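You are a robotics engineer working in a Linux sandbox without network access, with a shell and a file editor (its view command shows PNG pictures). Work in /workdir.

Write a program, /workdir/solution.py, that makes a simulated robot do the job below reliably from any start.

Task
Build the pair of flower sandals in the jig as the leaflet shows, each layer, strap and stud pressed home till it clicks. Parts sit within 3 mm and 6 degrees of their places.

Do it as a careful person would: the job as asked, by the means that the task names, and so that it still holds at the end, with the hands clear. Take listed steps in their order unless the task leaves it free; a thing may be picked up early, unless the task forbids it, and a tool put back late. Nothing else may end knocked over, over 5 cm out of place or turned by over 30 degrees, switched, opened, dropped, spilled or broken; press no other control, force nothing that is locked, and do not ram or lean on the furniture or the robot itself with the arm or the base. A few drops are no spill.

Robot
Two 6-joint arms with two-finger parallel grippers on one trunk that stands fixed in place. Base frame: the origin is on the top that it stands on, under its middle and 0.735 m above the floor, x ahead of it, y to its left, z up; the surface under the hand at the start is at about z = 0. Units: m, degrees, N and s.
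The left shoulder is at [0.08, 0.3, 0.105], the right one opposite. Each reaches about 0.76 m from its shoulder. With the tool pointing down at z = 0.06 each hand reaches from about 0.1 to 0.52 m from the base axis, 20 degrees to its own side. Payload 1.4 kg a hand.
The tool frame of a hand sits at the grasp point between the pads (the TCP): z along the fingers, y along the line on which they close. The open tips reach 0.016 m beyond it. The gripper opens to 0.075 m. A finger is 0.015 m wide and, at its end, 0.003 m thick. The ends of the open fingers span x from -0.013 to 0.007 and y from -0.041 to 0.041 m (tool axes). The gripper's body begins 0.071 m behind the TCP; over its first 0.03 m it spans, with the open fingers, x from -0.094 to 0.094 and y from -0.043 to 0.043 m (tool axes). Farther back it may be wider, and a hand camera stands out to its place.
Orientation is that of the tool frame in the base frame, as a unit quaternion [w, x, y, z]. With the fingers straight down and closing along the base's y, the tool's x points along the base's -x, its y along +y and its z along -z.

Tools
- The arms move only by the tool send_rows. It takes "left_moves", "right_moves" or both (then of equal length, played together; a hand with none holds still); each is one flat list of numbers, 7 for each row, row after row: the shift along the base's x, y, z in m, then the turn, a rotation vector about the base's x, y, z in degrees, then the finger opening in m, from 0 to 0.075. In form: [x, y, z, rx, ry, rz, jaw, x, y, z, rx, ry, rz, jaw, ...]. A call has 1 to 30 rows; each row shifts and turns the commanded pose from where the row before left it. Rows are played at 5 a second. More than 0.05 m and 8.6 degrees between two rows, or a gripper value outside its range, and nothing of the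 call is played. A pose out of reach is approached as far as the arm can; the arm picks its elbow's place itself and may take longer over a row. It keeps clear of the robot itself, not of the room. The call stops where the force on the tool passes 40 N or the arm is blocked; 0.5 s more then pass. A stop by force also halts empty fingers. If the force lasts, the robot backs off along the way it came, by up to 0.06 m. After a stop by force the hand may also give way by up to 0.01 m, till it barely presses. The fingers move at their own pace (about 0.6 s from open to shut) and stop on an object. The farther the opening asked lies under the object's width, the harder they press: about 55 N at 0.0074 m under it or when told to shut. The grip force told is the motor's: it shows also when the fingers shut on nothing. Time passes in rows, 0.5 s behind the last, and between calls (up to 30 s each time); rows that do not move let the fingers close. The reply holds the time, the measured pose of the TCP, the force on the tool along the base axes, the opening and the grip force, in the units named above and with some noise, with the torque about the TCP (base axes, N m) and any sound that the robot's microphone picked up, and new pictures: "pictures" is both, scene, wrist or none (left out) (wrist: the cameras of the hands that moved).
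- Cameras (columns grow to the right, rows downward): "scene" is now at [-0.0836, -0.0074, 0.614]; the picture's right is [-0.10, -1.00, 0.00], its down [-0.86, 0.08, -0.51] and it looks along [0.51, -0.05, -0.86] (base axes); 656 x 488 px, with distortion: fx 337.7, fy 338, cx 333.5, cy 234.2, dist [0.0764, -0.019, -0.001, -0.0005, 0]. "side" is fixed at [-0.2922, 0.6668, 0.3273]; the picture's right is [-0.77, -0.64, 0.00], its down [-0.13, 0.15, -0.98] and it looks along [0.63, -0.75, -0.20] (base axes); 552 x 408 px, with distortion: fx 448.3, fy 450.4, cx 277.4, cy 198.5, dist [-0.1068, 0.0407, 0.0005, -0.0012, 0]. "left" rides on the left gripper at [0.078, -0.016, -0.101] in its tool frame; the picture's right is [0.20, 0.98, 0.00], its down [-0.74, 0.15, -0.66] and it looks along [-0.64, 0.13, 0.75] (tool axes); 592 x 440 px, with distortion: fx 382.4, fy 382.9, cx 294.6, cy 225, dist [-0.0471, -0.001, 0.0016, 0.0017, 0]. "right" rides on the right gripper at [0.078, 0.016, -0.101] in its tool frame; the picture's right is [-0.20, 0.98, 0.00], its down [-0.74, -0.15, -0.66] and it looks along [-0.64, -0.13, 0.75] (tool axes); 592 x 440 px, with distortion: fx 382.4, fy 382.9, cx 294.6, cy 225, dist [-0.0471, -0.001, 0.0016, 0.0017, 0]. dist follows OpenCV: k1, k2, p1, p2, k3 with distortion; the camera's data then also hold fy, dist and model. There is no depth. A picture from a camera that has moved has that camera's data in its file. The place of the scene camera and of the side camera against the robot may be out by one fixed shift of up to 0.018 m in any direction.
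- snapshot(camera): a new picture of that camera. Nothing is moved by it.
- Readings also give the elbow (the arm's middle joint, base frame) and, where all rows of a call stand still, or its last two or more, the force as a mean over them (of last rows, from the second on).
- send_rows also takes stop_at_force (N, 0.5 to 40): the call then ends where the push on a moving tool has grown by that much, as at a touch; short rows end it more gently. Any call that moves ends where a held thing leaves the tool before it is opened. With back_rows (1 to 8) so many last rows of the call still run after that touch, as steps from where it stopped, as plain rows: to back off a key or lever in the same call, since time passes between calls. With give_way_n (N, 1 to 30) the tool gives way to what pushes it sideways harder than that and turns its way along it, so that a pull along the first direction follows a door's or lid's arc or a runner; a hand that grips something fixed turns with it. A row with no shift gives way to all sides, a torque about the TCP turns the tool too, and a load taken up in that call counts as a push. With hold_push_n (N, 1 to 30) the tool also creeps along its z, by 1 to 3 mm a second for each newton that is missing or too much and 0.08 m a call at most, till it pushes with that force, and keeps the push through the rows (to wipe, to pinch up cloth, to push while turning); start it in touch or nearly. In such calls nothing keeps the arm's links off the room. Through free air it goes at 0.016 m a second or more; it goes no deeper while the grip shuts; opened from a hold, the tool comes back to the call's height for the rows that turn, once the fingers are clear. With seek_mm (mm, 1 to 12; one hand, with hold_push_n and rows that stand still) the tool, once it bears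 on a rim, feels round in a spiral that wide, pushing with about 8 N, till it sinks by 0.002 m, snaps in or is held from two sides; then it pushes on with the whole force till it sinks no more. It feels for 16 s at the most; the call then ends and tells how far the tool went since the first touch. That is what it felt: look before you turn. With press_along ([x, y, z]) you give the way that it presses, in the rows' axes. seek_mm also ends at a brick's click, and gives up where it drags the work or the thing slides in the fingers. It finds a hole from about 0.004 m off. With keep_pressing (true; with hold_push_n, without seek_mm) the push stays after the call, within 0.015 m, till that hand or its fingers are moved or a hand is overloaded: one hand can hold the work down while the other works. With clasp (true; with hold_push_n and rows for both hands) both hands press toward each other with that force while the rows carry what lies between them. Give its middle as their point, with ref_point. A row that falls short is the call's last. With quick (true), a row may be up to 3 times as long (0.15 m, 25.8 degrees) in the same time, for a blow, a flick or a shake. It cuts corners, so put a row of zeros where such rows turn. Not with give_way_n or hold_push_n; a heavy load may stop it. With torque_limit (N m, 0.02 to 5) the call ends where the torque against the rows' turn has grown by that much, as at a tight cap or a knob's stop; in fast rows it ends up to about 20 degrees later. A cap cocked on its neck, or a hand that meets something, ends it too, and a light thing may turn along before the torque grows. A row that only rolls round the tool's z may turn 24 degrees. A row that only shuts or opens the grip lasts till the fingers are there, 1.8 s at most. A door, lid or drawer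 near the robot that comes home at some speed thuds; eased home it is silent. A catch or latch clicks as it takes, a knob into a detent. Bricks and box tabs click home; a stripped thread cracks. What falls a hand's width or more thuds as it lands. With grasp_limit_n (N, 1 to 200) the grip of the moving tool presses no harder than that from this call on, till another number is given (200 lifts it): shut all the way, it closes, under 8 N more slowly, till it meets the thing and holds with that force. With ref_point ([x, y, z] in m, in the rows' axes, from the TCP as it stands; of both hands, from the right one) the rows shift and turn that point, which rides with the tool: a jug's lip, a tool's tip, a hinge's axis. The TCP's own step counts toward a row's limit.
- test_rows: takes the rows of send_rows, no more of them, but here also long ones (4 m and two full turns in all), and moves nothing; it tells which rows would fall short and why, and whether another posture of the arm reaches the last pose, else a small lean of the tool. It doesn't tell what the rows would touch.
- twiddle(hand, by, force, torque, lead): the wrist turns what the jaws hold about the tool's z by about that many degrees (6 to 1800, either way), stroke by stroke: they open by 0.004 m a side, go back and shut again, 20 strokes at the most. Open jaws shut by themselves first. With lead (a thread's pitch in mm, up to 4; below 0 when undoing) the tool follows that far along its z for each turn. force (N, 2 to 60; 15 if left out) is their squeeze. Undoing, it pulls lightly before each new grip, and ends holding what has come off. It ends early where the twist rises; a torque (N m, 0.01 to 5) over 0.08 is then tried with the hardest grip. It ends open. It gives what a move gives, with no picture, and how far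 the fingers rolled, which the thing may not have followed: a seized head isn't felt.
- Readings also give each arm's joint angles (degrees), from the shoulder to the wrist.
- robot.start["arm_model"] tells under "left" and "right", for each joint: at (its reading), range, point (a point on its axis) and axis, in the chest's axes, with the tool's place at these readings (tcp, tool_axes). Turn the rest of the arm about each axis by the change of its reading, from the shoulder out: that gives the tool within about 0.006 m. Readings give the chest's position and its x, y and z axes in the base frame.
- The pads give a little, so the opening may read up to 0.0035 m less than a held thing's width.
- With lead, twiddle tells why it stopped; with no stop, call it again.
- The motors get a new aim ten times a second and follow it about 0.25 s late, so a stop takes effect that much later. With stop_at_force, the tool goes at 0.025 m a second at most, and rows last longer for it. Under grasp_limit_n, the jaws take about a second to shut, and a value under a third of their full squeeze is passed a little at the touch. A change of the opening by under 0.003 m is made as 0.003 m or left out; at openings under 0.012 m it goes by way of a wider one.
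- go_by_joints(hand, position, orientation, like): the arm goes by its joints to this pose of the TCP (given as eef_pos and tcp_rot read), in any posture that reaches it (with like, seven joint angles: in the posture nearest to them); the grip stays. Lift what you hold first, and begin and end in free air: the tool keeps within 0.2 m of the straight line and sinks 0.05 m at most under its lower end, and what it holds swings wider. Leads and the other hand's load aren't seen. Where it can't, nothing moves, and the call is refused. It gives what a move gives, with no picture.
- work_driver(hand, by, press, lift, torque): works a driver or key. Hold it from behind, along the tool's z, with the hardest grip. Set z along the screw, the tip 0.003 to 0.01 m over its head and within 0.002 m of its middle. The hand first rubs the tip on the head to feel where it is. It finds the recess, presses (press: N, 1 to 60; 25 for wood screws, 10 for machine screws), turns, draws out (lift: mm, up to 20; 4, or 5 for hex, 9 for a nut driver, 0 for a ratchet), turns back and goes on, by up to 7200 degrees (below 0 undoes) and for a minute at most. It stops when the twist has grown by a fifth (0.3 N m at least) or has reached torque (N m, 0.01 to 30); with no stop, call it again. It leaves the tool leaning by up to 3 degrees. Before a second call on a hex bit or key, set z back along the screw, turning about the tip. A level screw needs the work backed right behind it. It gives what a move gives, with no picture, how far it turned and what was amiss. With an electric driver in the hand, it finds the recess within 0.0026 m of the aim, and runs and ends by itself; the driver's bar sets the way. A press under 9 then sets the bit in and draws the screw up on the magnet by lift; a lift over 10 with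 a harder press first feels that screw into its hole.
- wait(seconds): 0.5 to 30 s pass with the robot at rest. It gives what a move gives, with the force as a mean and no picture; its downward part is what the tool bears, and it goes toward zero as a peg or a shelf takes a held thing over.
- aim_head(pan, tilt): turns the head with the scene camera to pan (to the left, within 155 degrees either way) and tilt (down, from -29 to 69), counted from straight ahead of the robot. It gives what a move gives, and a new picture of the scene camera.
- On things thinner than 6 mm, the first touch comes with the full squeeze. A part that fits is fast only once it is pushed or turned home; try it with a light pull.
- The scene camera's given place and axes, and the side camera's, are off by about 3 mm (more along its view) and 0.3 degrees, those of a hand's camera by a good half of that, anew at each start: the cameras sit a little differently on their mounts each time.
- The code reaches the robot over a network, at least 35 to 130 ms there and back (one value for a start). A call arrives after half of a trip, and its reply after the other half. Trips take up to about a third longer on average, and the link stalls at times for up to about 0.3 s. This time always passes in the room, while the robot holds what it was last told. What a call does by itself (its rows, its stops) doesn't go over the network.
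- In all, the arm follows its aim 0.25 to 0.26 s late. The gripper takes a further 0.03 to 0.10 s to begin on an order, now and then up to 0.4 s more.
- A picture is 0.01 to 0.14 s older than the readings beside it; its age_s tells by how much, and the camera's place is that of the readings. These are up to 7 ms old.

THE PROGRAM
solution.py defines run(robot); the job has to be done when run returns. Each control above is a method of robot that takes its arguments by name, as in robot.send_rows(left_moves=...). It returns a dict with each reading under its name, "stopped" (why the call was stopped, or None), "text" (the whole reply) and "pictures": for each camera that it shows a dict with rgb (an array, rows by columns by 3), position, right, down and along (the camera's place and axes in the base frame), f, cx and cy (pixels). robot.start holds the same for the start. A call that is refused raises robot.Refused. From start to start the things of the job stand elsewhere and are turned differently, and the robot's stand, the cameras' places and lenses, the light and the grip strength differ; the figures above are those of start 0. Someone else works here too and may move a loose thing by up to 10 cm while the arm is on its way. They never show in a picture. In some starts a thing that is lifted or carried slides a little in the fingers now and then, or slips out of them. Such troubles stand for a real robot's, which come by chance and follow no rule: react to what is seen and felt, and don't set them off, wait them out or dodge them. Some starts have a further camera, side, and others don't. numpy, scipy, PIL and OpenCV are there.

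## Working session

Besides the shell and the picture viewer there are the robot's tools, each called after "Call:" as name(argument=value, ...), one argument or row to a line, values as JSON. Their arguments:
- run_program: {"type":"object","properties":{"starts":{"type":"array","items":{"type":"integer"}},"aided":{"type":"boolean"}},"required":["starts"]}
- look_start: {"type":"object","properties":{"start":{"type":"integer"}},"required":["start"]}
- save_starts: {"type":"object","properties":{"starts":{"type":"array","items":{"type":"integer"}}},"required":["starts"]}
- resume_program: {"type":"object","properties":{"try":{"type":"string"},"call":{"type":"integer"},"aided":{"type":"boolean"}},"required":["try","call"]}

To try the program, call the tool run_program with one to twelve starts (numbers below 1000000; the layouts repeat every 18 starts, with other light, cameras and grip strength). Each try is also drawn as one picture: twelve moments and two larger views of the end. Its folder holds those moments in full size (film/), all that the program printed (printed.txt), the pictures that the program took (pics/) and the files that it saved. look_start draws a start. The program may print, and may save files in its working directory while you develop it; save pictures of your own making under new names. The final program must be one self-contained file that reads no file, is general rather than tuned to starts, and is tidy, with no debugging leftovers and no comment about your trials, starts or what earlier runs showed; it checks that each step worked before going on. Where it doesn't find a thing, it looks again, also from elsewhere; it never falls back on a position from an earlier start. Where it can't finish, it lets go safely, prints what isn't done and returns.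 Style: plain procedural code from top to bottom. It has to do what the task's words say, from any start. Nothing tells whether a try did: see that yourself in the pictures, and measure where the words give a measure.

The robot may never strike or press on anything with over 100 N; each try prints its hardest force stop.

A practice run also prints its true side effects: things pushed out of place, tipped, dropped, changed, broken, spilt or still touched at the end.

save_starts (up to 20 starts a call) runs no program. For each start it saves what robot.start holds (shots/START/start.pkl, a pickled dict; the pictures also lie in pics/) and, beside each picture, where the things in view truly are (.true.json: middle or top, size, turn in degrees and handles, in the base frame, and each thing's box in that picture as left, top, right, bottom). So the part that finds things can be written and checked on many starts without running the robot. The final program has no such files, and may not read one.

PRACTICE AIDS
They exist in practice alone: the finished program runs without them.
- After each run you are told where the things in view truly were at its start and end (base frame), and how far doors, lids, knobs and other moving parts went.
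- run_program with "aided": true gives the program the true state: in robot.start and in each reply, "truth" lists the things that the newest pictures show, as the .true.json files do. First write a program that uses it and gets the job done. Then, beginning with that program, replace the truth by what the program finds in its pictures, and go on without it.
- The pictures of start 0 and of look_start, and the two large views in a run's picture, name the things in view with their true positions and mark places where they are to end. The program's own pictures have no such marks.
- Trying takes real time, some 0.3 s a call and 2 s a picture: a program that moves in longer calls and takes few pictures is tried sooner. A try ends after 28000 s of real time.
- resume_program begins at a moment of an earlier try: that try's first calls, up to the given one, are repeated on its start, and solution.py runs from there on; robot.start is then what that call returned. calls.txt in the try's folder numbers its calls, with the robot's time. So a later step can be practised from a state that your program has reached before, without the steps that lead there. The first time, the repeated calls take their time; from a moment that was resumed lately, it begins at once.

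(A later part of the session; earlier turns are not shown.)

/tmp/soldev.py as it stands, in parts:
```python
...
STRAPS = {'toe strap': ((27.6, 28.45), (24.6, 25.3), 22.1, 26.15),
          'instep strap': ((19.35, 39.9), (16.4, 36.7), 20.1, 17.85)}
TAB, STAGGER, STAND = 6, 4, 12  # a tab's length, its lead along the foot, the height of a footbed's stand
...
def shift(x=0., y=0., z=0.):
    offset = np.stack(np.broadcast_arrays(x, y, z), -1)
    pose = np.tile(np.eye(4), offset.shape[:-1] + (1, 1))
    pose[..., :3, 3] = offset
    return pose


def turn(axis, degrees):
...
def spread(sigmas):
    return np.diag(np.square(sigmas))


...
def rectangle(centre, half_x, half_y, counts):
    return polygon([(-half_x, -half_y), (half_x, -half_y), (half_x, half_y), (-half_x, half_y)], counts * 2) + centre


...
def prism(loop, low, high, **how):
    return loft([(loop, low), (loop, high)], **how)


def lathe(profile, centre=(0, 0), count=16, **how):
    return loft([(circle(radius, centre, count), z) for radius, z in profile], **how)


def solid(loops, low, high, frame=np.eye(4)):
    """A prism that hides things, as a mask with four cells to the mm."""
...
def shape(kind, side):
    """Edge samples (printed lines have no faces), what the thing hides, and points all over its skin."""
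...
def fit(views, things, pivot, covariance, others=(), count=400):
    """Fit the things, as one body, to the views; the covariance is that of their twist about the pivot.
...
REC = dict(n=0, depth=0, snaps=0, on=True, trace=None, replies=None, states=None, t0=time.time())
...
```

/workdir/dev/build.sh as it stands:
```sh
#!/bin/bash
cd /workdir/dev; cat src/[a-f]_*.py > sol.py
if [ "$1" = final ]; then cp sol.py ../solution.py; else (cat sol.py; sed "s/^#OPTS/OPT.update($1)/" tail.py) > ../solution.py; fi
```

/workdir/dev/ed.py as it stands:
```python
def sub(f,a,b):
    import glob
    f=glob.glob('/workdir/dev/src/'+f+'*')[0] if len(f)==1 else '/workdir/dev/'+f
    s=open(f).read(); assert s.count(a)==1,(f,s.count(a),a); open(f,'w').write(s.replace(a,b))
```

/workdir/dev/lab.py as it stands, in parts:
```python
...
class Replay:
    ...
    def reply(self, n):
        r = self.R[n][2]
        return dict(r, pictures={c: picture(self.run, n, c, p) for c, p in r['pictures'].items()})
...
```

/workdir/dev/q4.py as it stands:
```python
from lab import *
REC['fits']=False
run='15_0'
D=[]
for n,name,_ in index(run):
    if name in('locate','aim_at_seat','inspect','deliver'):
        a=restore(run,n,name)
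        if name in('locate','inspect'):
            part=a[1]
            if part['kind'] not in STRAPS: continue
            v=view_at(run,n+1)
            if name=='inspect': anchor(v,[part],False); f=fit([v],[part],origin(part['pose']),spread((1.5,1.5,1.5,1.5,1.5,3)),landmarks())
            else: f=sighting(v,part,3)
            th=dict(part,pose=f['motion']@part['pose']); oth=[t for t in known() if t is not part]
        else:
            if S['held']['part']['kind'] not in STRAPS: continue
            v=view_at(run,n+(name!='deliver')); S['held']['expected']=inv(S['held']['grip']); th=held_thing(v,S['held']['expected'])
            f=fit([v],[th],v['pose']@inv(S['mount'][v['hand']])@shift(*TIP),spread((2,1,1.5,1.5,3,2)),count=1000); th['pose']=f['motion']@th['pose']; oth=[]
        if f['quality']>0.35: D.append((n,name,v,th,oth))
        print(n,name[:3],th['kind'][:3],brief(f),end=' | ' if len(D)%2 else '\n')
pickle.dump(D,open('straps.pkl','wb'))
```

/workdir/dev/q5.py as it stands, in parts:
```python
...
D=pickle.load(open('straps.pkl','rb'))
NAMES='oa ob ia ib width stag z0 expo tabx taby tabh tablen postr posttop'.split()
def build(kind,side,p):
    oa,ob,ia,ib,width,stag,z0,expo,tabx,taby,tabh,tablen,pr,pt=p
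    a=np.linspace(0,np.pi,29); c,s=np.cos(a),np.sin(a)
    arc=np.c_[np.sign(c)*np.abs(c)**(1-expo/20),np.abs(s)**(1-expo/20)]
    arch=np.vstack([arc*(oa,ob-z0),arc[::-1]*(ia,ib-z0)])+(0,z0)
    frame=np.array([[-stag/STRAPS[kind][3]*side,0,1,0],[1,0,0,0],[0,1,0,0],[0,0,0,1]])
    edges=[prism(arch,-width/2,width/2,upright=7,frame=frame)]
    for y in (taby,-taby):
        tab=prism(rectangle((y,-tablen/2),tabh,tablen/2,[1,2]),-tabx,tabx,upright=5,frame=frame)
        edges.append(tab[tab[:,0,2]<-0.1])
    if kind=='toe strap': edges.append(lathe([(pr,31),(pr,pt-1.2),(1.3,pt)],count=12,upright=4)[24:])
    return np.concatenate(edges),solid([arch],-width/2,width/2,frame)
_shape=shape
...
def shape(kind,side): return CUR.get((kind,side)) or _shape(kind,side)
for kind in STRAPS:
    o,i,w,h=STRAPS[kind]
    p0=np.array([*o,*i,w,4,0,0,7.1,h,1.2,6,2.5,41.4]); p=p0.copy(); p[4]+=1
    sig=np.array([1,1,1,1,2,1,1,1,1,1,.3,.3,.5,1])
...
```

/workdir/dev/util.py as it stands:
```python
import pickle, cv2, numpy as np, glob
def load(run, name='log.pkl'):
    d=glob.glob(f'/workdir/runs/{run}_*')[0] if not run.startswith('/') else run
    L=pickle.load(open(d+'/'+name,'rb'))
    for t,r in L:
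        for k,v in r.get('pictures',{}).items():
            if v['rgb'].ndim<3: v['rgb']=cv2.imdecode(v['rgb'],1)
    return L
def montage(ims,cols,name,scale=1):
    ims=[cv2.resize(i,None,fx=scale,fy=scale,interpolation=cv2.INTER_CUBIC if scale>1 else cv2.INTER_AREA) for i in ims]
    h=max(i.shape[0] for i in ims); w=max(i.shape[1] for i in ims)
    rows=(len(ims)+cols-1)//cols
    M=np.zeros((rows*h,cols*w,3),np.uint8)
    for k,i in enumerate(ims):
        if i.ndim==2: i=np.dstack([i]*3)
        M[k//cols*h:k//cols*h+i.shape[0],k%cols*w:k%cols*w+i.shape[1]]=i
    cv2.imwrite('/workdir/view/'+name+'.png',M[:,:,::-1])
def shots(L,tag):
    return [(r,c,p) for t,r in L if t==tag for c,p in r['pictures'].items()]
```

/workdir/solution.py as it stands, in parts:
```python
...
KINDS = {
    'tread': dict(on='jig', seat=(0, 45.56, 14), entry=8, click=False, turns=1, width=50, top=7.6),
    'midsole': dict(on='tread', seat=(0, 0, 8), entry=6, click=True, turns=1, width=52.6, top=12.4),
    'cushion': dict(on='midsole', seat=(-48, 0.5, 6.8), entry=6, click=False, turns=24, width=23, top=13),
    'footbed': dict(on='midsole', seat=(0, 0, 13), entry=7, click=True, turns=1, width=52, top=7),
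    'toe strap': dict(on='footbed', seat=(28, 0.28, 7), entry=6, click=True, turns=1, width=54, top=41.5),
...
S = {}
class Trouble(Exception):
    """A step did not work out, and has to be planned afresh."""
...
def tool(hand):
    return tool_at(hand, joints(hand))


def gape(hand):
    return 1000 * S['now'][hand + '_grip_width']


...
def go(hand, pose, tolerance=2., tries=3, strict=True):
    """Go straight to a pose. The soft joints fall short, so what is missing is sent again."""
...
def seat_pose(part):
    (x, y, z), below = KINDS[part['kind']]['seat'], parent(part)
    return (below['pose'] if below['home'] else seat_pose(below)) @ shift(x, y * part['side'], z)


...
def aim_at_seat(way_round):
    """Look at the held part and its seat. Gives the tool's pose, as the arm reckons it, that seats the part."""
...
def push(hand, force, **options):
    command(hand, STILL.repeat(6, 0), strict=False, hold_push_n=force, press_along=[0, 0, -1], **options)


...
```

View /workdir/view/a.png

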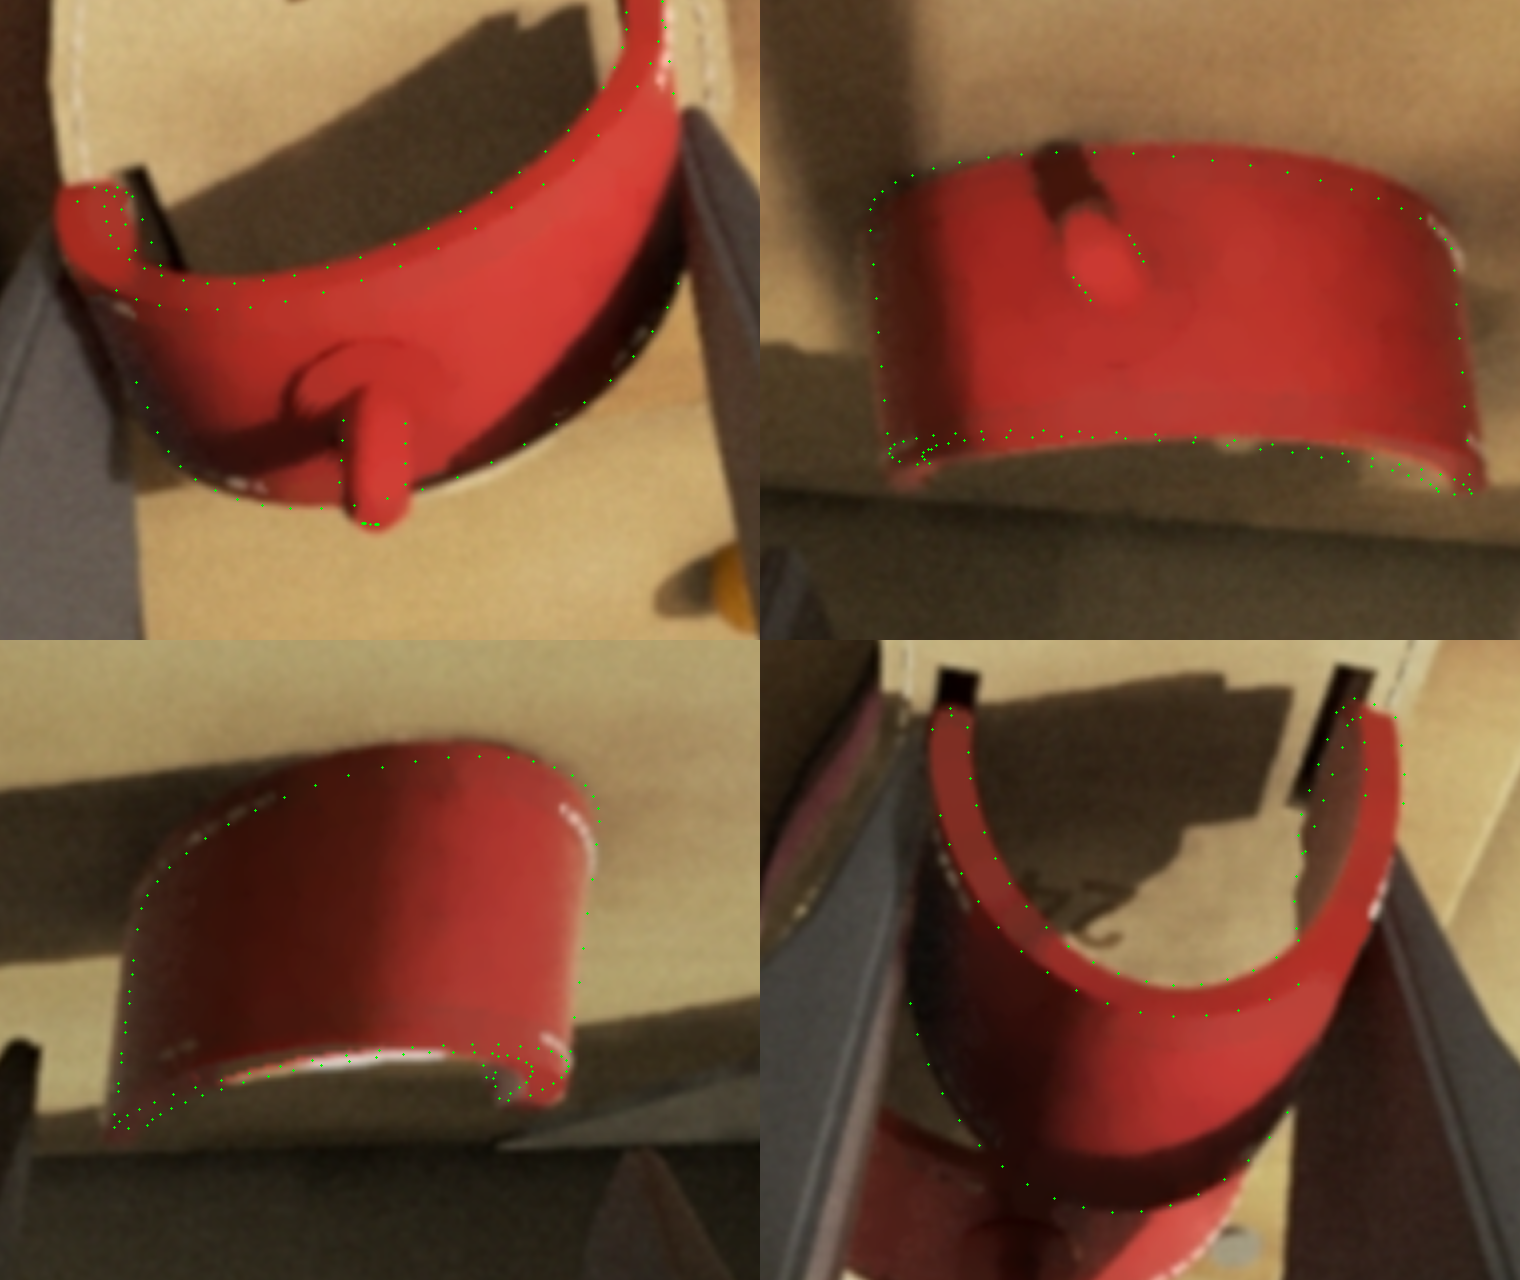

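```bash
cd /workdir/dev; sed -i 's/^for kind in STRAPS:/import lab; lab.shape=shape\nfor kind in STRAPS:/' q5.py; python q5.py
```

```text
toe strap blur 0.0 oa=27.91(0.06) ob=28.62(0.21) ia=24.73(0.06) ib=25.41(0.20) width=22.23(0.06) stag=2.89(0.03) z0=-0.12(0.22) expo=-0.14(0.04) tabx=7.10(0.06) taby=26.43(0.06) tabh=1.33(0.03) tablen=6.09(0.22) postr=2.62(0.02) posttop=41.56(0.21)
0.7506408092815512 451:0.71 453:0.68 460:0.45 470:0.80 472:0.67 478:0.66 486:0.82 488:0.79 494:0.88 496:0.77 499:0.81 503:0.71 522:0.77 524:0.75 532:0.69 542:0.76 544:0.83 552:0.71 561:0.88 563:0.82 571:0.82 573:0.77 575:0.69 586:0.77 589:0.78 591:0.89 598:0.91 606:0.69 608:0.67 614:0.77 631:0.88 633:0.86 640:0.85 648:0.71 650:0.70 657:0.71 659:0.65 663:0.68 666:0.64 670:0.74 681:0.65
instep strap blur -0.03 oa=19.66(0.07) ob=39.79(0.30) ia=16.49(0.06) ib=36.82(0.30) width=20.42(0.11) stag=3.42(0.04) z0=-0.33(0.29) expo=-0.19(0.06) tabx=7.27(0.08) taby=18.13(0.10) tabh=1.18(0.08) tablen=5.94(0.27) postr=2.50(0.50) posttop=41.40(1.00)
0.7795896305489458 686:0.73 688:0.66 695:0.69 705:0.84 707:0.86 713:0.91 715:0.92 718:0.86 722:0.85 733:0.80 738:0.61 740:0.70 747:0.72 756:0.90 758:0.83 764:0.86 766:0.68 769:0.62 780:0.78
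```

View /workdir/view/a.png

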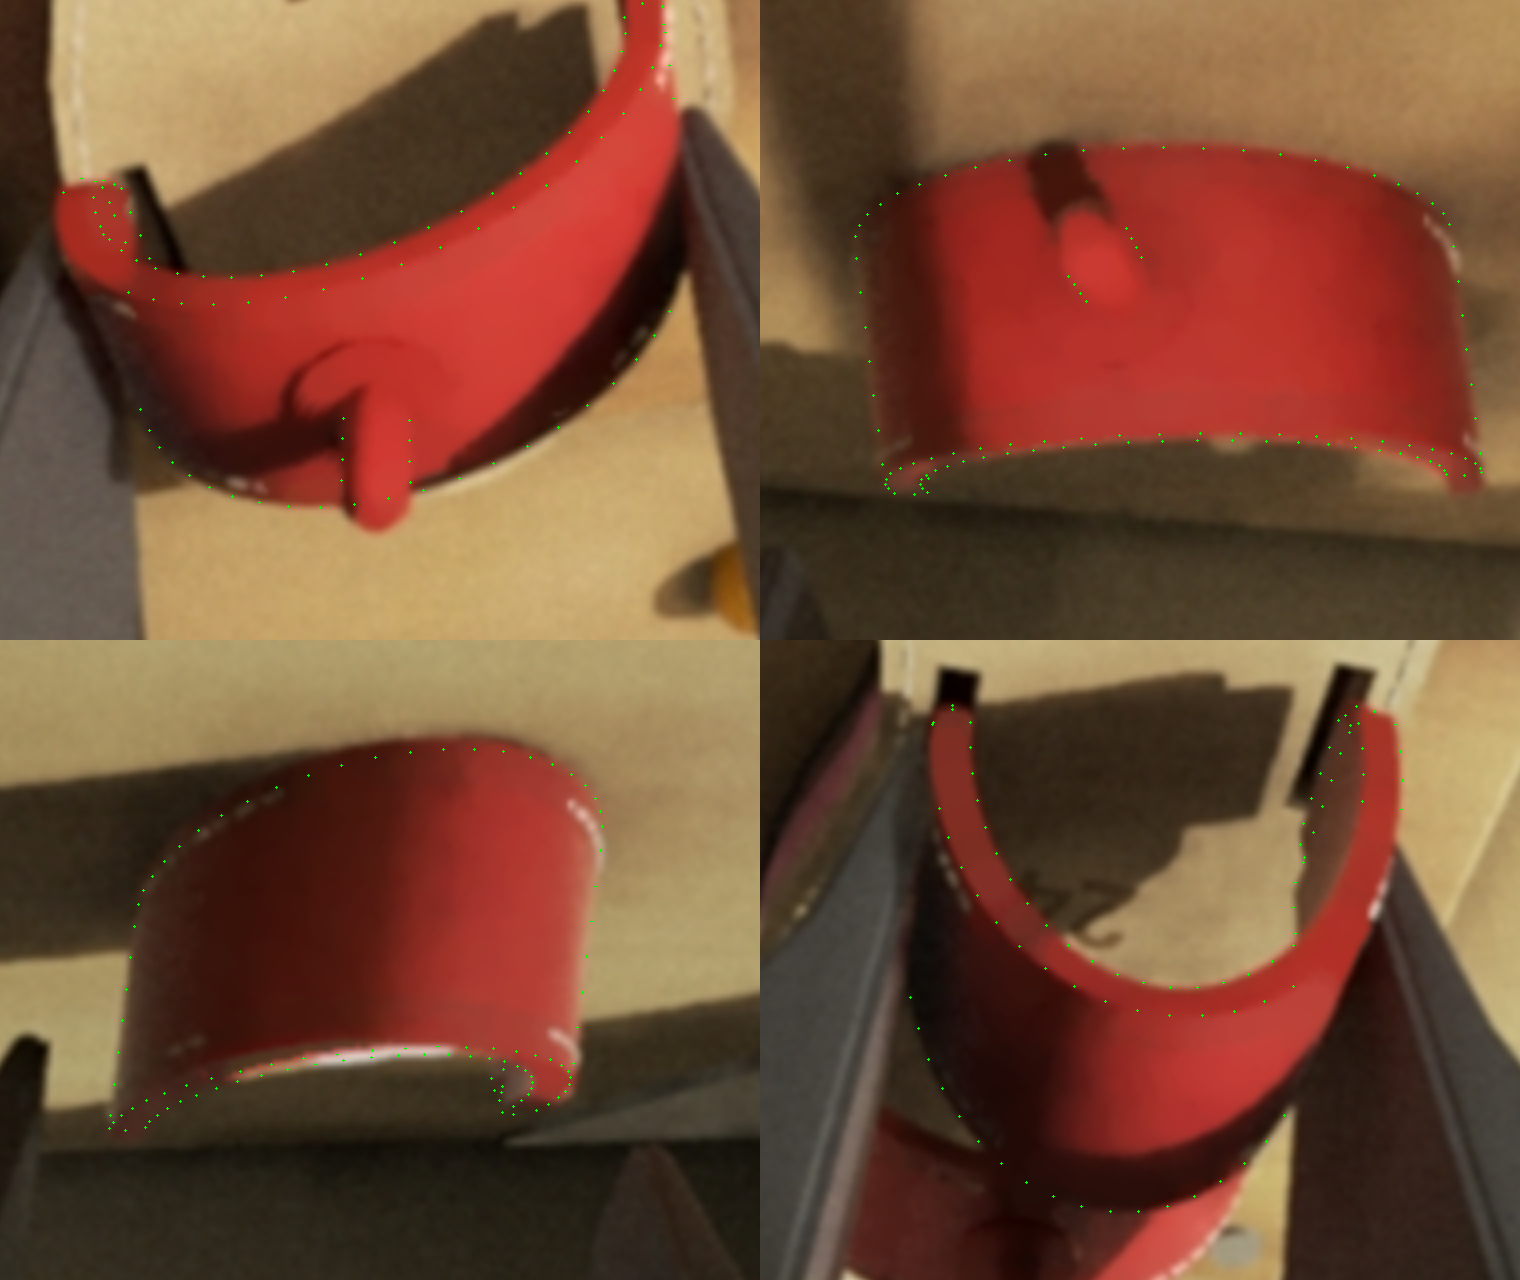

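```bash
cd /workdir/dev; python - <<'E'
s=open('q5.py').read()
s=s.replace("postr posttop'","postr posttop k1 k3 wtop'").replace("tablen,pr,pt=p","tablen,pr,pt,k1,k3,wtop=p")
s=s.replace("    for y in (taby,-taby):","""    P=edges[0][:,0]; th=np.arctan2(np.maximum(P[:,2],0)/(ob+ib),P[:,1]/(oa+ia)); u=1-2*th/np.pi
    mid=-stag/STRAPS[kind][3]*side*P[:,1]
    P[:,0]=(P[:,0]-mid)*(1+wtop/20*np.sin(th))-side*(k1*u+k3*np.sin(np.pi*u)+(stag-k1)*np.cos(th))
    for y in (taby,-taby):""")
s=s.replace("solid([arch],-width/2,width/2,frame)","solid([arch],-width/2+1,width/2-1,frame)").replace("2.5,41.4])","2.5,41.4,3,0,0])").replace(".5,1])",".5,1,3,0.5,1])")
open('q5.py','w').write(s)
E
python q5.py
```

```text
toe strap blur -0.04 oa=27.89(0.06) ob=28.69(0.20) ia=24.72(0.06) ib=25.53(0.20) width=22.17(0.08) stag=4.07(0.04) z0=-0.20(0.21) expo=0.05(0.04) tabx=7.31(0.06) taby=26.26(0.06) tabh=1.25(0.02) tablen=6.14(0.21) postr=2.65(0.02) posttop=41.76(0.20) k1=3.70(0.70) k3=0.02(0.13) wtop=0.10(0.06)
0.780526039363228 451:0.70 453:0.68 460:0.50 470:0.83 472:0.68 478:0.77 486:0.85 488:0.78 494:0.84 496:0.69 499:0.78 503:0.74 522:0.80 524:0.82 532:0.79 542:0.87 544:0.79 552:0.79 561:0.92 563:0.87 571:0.82 573:0.82 575:0.81 586:0.77 589:0.78 591:0.91 598:0.90 606:0.69 608:0.72 614:0.81 631:0.88 633:0.86 640:0.86 648:0.72 650:0.68 657:0.76 659:0.72 663:0.72 666:0.75 670:0.79 681:0.72
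instep strap blur -0.08 oa=19.67(0.07) ob=40.16(0.30) ia=16.29(0.06) ib=37.04(0.29) width=20.21(0.16) stag=3.72(0.05) z0=-0.08(0.30) expo=0.14(0.06) tabx=7.04(0.08) taby=18.00(0.07) tabh=1.42(0.04) tablen=6.10(0.27) postr=2.50(0.50) posttop=41.40(1.00) k1=2.20(1.10) k3=-0.16(0.20) wtop=0.07(0.14)
0.7873175895498763 686:0.79 688:0.74 695:0.66 705:0.84 707:0.90 713:0.89 715:0.88 718:0.87 722:0.84 733:0.78 738:0.71 740:0.79 747:0.83 756:0.86 758:0.81 764:0.75 766:0.63 769:0.64 780:0.75
```

View /workdir/view/a.png

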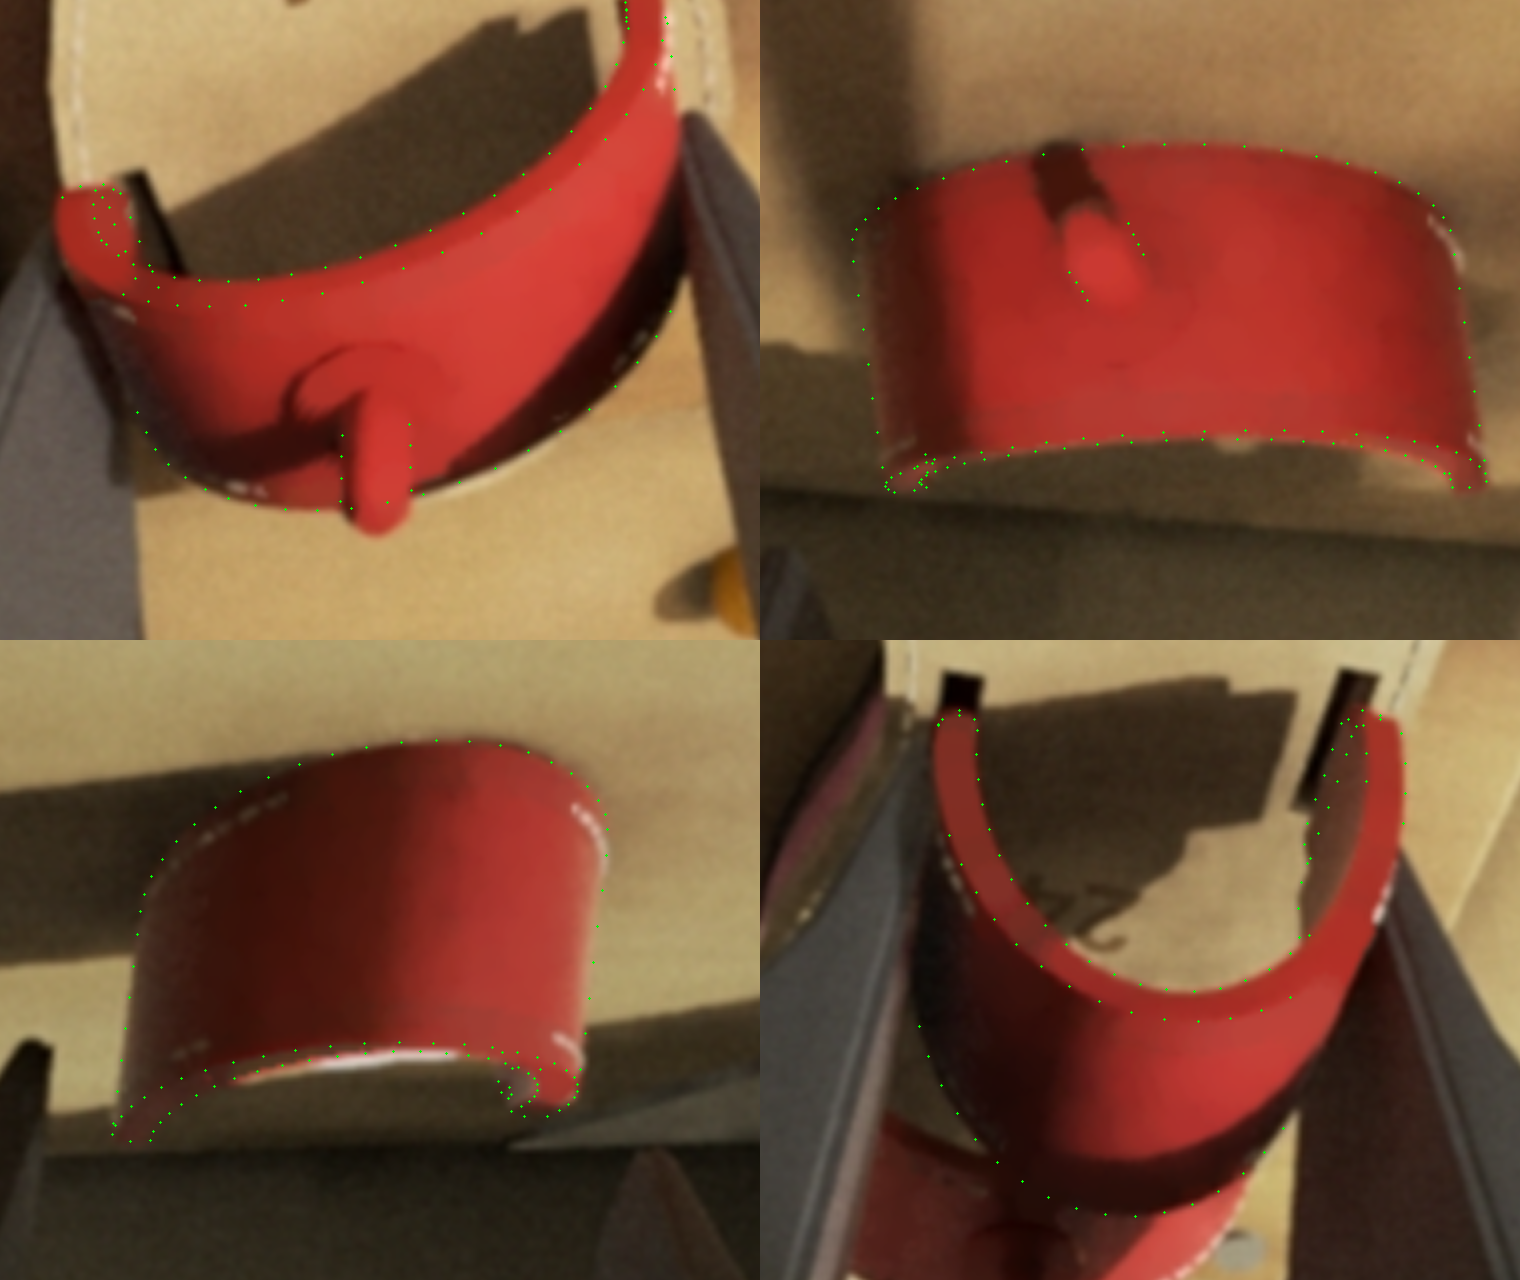

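```bash
cd /workdir/dev; python - <<'E'
from ed import sub
sub('a',"""STRAPS = {'toe strap': ((27.6, 28.45), (24.6, 25.3), 22.1, 26.15),
          'instep strap': ((19.35, 39.9), (16.4, 36.7), 20.1, 17.85)}""","""STRAPS = {'toe strap': ((27.8, 28.6), (24.7, 25.5), 22.1, 26.2),
          'instep strap': ((19.5, 40.1), (16.35, 37), 20.1, 17.9)}""")
sub('a',"""    frame = np.array([[-STAGGER / half * side, 0, 1, 0], [1, 0, 0, 0], [0, 1, 0, 0], [0, 0, 0, 1]])
    edges = [prism(arch, -width / 2, width / 2, upright=7, frame=frame)]
    for y in (half, -half):
        tab = prism(rectangle((y, -TAB / 2), 1.2, TAB / 2, [1, 2]), -7.1, 7.1, upright=5, frame=frame)
        edges.append(tab[tab[:, 0, 2] < -0.1])
    if kind == 'toe strap':
        edges.append(lathe([(2.5, 31), (2.5, 40.2), (1.3, 41.4)], count=12, upright=4)[24:])
    return edges, solid([arch], -width / 2, width / 2, frame)
""","""    lead, frame = STAGGER * side * (2 * np.r_[a, a[::-1]] / np.pi - 1), np.eye(4)[[2, 0, 1, 3]]
    edges = [prism(arch, lead - width / 2, lead + width / 2, upright=7, frame=frame)]
    for x, y in ((-STAGGER * side, half), (STAGGER * side, -half)):
        tab = prism(rectangle((y, -TAB / 2), 1.25, TAB / 2, [1, 2]), x - 7.1, x + 7.1, upright=5, frame=frame)
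        edges.append(tab[tab[:, 0, 2] < -0.1])
    if kind == 'toe strap':
        edges.append(lathe([(2.6, 31), (2.6, 40.4), (1.3, 41.6)], count=12, upright=4)[24:])
    frame[0, 0] = -0.87 * STAGGER / half * side
    return edges, solid([arch], 0.5 - width / 2, width / 2 - 0.5, frame)
""")
sub('a',"An arch over its two tabs, sheared so that","An arch over its two tabs, wound so that")
E
./build.sh; cat > q6.py <<'E'
from lab import *
from scipy.spatial import ConvexHull
REC['fits']=False
for kind in STRAPS:
    P=shape(kind,1)['edges'][:,0]; c=shape(kind,1)['face'].mean(0)*(0,0,1)
    H=ConvexHull(P); d=-(H.equations[:,:3]@c+H.equations[:,3]); 
    for i in np.argsort(d)[:6]:
        n=-H.equations[i,:3]
        if n[0]>0: print(kind,'up in part frame',np.round(np.degrees(np.arcsin(n[1:])),2),'origin height',round(-H.equations[i,3],2),round(d[i],2))
D=pickle.load(open('straps.pkl','rb'))
for n,name,v,th,oth in D:
    if name=='locate' and abs(th['pose'][2,0])>0.8:
        f=fit([v],[th],th['pose'],spread((2,2,2,4,4,4)),oth); p=f['motion']@th['pose']; up=p[2,:3]
        print(n,th['name'],round(f['quality'],2),np.sign(up[0]),np.degrees(np.arcsin(up[1:]))*(th['side']*np.sign(up[0]),1),round(p[2,3],1),np.sqrt(np.diag(inv(f['told']+1e-3*np.eye(6)))))
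E
python q6.py
```

```text
toe strap up in part frame [ 6.7 -1.7] origin height 11.99 11.48
toe strap up in part frame [ 7.  -1.2] origin height 11.84 11.48
toe strap up in part frame [ 6.3 -2.2] origin height 12.15 11.5
instep strap up in part frame [10.5 -0.6] origin height 10.73 10.51
instep strap up in part frame [10.1 -1. ] origin height 10.88 10.51
instep strap up in part frame [10.9 -0.2] origin height 10.59 10.52
451 left toe strap 0.65 1.0 [ 7.1 -0.3] 12.0 [0.3 0.1 0.1 0.1 0.2 0.3]
453 left toe strap 0.64 1.0 [ 7.2 -0.5] 12.0 [0.3 0.2 0.2 0.1 0.3 0.3]
470 left toe strap 0.79 1.0 [ 7.1 -1.4] 11.5 [0.2 0.1 0.2 0.2 0.2 0.1]
472 left toe strap 0.67 1.0 [ 7.3 -0.7] 10.8 [0.2 0.1 0.4 0.2 0.2 0.1]
522 left toe strap 0.74 -1.0 [ 6.8 -0. ] 54.1 [0.2 0.1 0.3 0.5 0.3 0.2]
524 left toe strap 0.75 -1.0 [ 7.2 -0.6] 53.9 [0.1 0.1 0.2 0.4 0.2 0.2]
542 left toe strap 0.84 -1.0 [ 7.3 -0.8] 10.5 [0.2 0.1 0.3 0.1 0.2 0.1]
544 left toe strap 0.76 -1.0 [ 7.1 -1. ] 10.5 [0.2 0.1 0.3 0.2 0.3 0.1]
589 right toe strap 0.74 1.0 [ 7.5 -0.7] 11.1 [0.3 0.  0.1 0.1 0.3 0.2]
591 right toe strap 0.85 1.0 [ 7.  -1.4] 12.0 [0.2 0.  0.1 0.1 0.2 0.2]
606 right toe strap 0.54 1.0 [ 7.4 -0.7] 11.9 [0.2 0.1 0.4 0.2 0.3 0.1]
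608 right toe strap 0.57 1.0 [6.1 3. ] 10.3 [0.2 0.1 0.4 0.5 0.3 0.1]
631 right toe strap 0.79 -1.0 [ 8.4 -1.4] 11.7 [0.3 0.  0.  0.1 0.3 0.2]
633 right toe strap 0.83 -1.0 [ 7.4 -1.6] 11.3 [0.2 0.  0.  0.1 0.2 0.2]
686 left instep strap 0.81 1.0 [10.6 -1. ] 12.6 [0.2 0.1 0.3 0.2 0.3 0.2]
688 left instep strap 0.7 1.0 [11.  -0.9] 12.7 [0.2 0.1 0.3 0.3 0.2 0.2]
738 right instep strap 0.69 1.0 [10.6 -0.9] 10.9 [0.2 0.1 0.4 0.2 0.2 0.2]
740 right instep strap 0.74 1.0 [10.7 -0.5] 11.0 [0.2 0.1 0.3 0.2 0.2 0.2]
```

```bash
cd /workdir/dev; python - <<'E'
from ed import sub
sub('d',"""    skew = np.arctan(STAGGER / half * side)
    return [shift(z=width / 2 * np.cos(skew)) @ turn('y', -90) @ turn('z', -np.degrees(skew)), shift(z=TAB)]""",
"""    skew = np.degrees(np.arctan(0.83 * STAGGER / half * side))
    return [shift(z=width / 2 + 0.7) @ turn('y', -90.8) @ turn('z', -skew), shift(z=TAB)]""")
sub('e',"wall = (shift(width / 2 - 9 - STAGGER / half * side * y, y, z)","wall = (shift(width / 2 - 9 + STAGGER * side * (2 * angle / np.pi - 1), y, z)")
sub('e',"(outer, inner, width, half), span","(outer, inner, width, _), span")
E
./build.sh; python q4.py | grep -v XXX | sed 's/  */ /g' | awk -F'|' '{print $1; print $2}' | grep "aim\|del" | paste - - 
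```

```text
460 del toe q=0.41 n=94 [ 0.1 0.5 -1.8 1.5 -2.3 3. ] 	 478 del toe q=0.73 n=78 [-2.8 -0.1 -2. 0.6 -0.6 -1.6]
494 del toe q=0.88 n=106 [ 0.4 0.1 -0.3 0.2 0.6 -1.2] 	 496 aim toe q=0.74 n=98 [ 0.5 0.1 -0.3 0.3 0.2 -1.3]
499 aim toe q=0.77 n=97 [ 0.7 0.1 -0.6 0.3 0.2 -1.2] 	 503 aim toe q=0.75 n=97 [ 0.7 0.1 -0.6 0.3 0.1 -1.1]
532 del toe q=0.75 n=111 [-0.2 0. -0.3 -2.5 -0.6 -1. ] 	 552 del toe q=0.70 n=80 [-1.8 0.5 -0.8 1. -0.2 0.2]
571 del toe q=0.81 n=107 [ 0.2 0. 0.1 0.1 1. -0.8] 	 573 aim toe q=0.79 n=107 [ 0.2 0. 0.1 0.1 0.6 -0.6]
575 aim toe q=0.78 n=97 [-0.2 -0. 0.4 0.2 0.3 -0.9] 	598 del toe q=0.92 n=114 [-0.6 0. -1.8 -1. -2.3 -0.5] 
 614 del toe q=0.71 n=75 [ 0. -0.1 -2.4 -0.2 0.4 1.9]	640 del toe q=0.83 n=121 [-0.1 0.1 -0.4 0.9 1.3 1.2] 
 657 del toe q=0.71 n=96 [-0. -0.1 0.7 0.4 0.6 0.7]	659 aim toe q=0.73 n=95 [ 0.4 -0. 0.4 0.1 0.3 -0. ] 
 663 aim toe q=0.74 n=94 [ 0.6 -0. 0.1 0.1 0.4 0.3]	666 aim toe q=0.76 n=96 [ 0.6 -0. 0.2 0.2 0.5 0.5] 
 670 aim toe q=0.82 n=96 [ 0.4 -0.1 0.5 0.2 0.4 0.6]	 695 del ins q=0.90 n=61 [ 0.5 0.4 -2.7 1.1 0.2 -1.8]
713 del ins q=0.90 n=79 [ 0.3 0.1 0.1 -0. 0.2 -0.1] 	 715 aim ins q=0.84 n=79 [-0. 0.3 0.3 -0.6 0.1 -0.2]
718 aim ins q=0.80 n=79 [ 0.1 0.1 0.1 -0.3 0.2 -0.1] 	 722 aim ins q=0.76 n=79 [ 0.1 0.2 0.1 -0.4 0. -0.1]
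 747 del ins q=0.84 n=64 [ 1.4 -0.3 -2. 0.3 0.8 3.6]	764 del ins q=0.82 n=78 [-0.6 0.1 0.2 0.3 -0.1 0.4] 
 766 aim ins q=0.67 n=79 [-0.4 0.3 0.1 0.1 0.1 -0. ]	769 aim ins q=0.61 n=80 [-0.4 0.1 0.7 1.1 0.7 -0.3] 
```

```bash
cd /workdir/dev; python - <<'E'
from ed import sub
sub('c',"""        if S['held'] and gape(S['held']['hand']) < 0.45 * S['held']['gripped']:
            part = S['held']['part']
            part.update(lost=True, pose=tool(S['held']['hand']) @ S['held']['pose'])
            S['held'] = None
            raise Trouble(f"the {part['name']} slipped out of the fingers")""",
"""        held = S['held']
        if held and ('left the tool' in reply['text'] or gape(held['hand']) < 0.45 * held['gripped']):
            held['part'].update(lost=True, pose=tool(held['hand']) @ held['pose'])
            S['held'] = None
            raise Trouble(f"the {held['part']['name']} slipped out of the fingers")""")
sub('f',"""    squeeze = min(1, gape(held['hand']) / held['width']) if held['part']['kind'] == 'midsole' else 1
""","""    squeeze = (gape(held['hand']) + 1) / held['width']
    squeeze = squeeze if held['part']['kind'] == 'midsole' and squeeze < 0.88 else 1
""")
sub('f',"""    if not (0.5 * wanted if part['kind'] == 'midsole' else wanted - 4) < width < wanted + 4:""",
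"""    least = wanted * {'midsole': 0.5, 'tread': 0.8}.get(part['kind'], 1) - 4
    if not max(least, 1.5) < width < wanted + 4.5:""")
sub('f','''    """Line the held part up over its seat and lower it in. Gives the tool's pose when it is seated."""
    hand, entry = S['held']['hand'], KINDS[S['held']['part']['kind']]['entry']
    goal = seat_pose(S['held']['part']) @ way_round @ inv(S['held']['pose'])
''','''    """Line the held part up over its seat, lower it in and press it home."""
    hand, part = S['held']['hand'], S['held']['part']
    entry, click = KINDS[part['kind']]['entry'], KINDS[part['kind']]['click']
    goal = seat_pose(part) @ way_round @ inv(S['held']['pose'])
''')
sub('f',"""        if tool(hand)[2, 3] - goal[2, 3] > 0.45 * entry and attempt:
            push(hand, 8, seek_mm=2.5)
        if S['clicked'] or tool(hand)[2, 3] - goal[2, 3] < 0.45 * entry:
            return goal
        go(hand, shift(z=entry + 4) @ goal, 1.5)
    go(hand, shift(z=entry + 25) @ goal)
    S['held']['seating'] = False
    raise Trouble(f"the {S['held']['part']['name']} does not go in")
""","""        if not engaged(goal) and (attempt or part['kind'] == 'midsole'):
            push(hand, 8, seek_mm=2.5)
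        if engaged(goal):
            for force in (10, 16, 22) if click else () if part['kind'] == 'flower' else (12,):
                if not S['clicked']:
                    push(hand, force)
            if S['clicked'] or not click or engaged(aim_at_seat(way_round)):
                return
        go(hand, shift(z=entry + 4) @ goal, 1.5)
    go(hand, shift(z=entry + 25) @ goal)
    S['held']['seating'] = False
    raise Trouble(f"the {part['name']} does not go in")
""")
sub('f','''def insert(way_round):''','''def engaged(goal):
    """Whether the held part has sunk well into its seat; the goal is the tool's pose when it is home."""
    held = S['held']
    return S['clicked'] or tool(held['hand'])[2, 3] - goal[2, 3] < 0.45 * KINDS[held['part']['kind']]['entry']


def insert(way_round):''')
sub('f',"""    for force in (10, 16, 22) if kind['click'] else () if part['kind'] == 'flower' else (12,):
        if not S['clicked']:
            push(hand, force)
    part['pose'] = seat""","""    part['pose'] = seat""")
E
./build.sh; python -c "import ast;ast.parse(open('../solution.py').read())"
```

```text
(no output)
```

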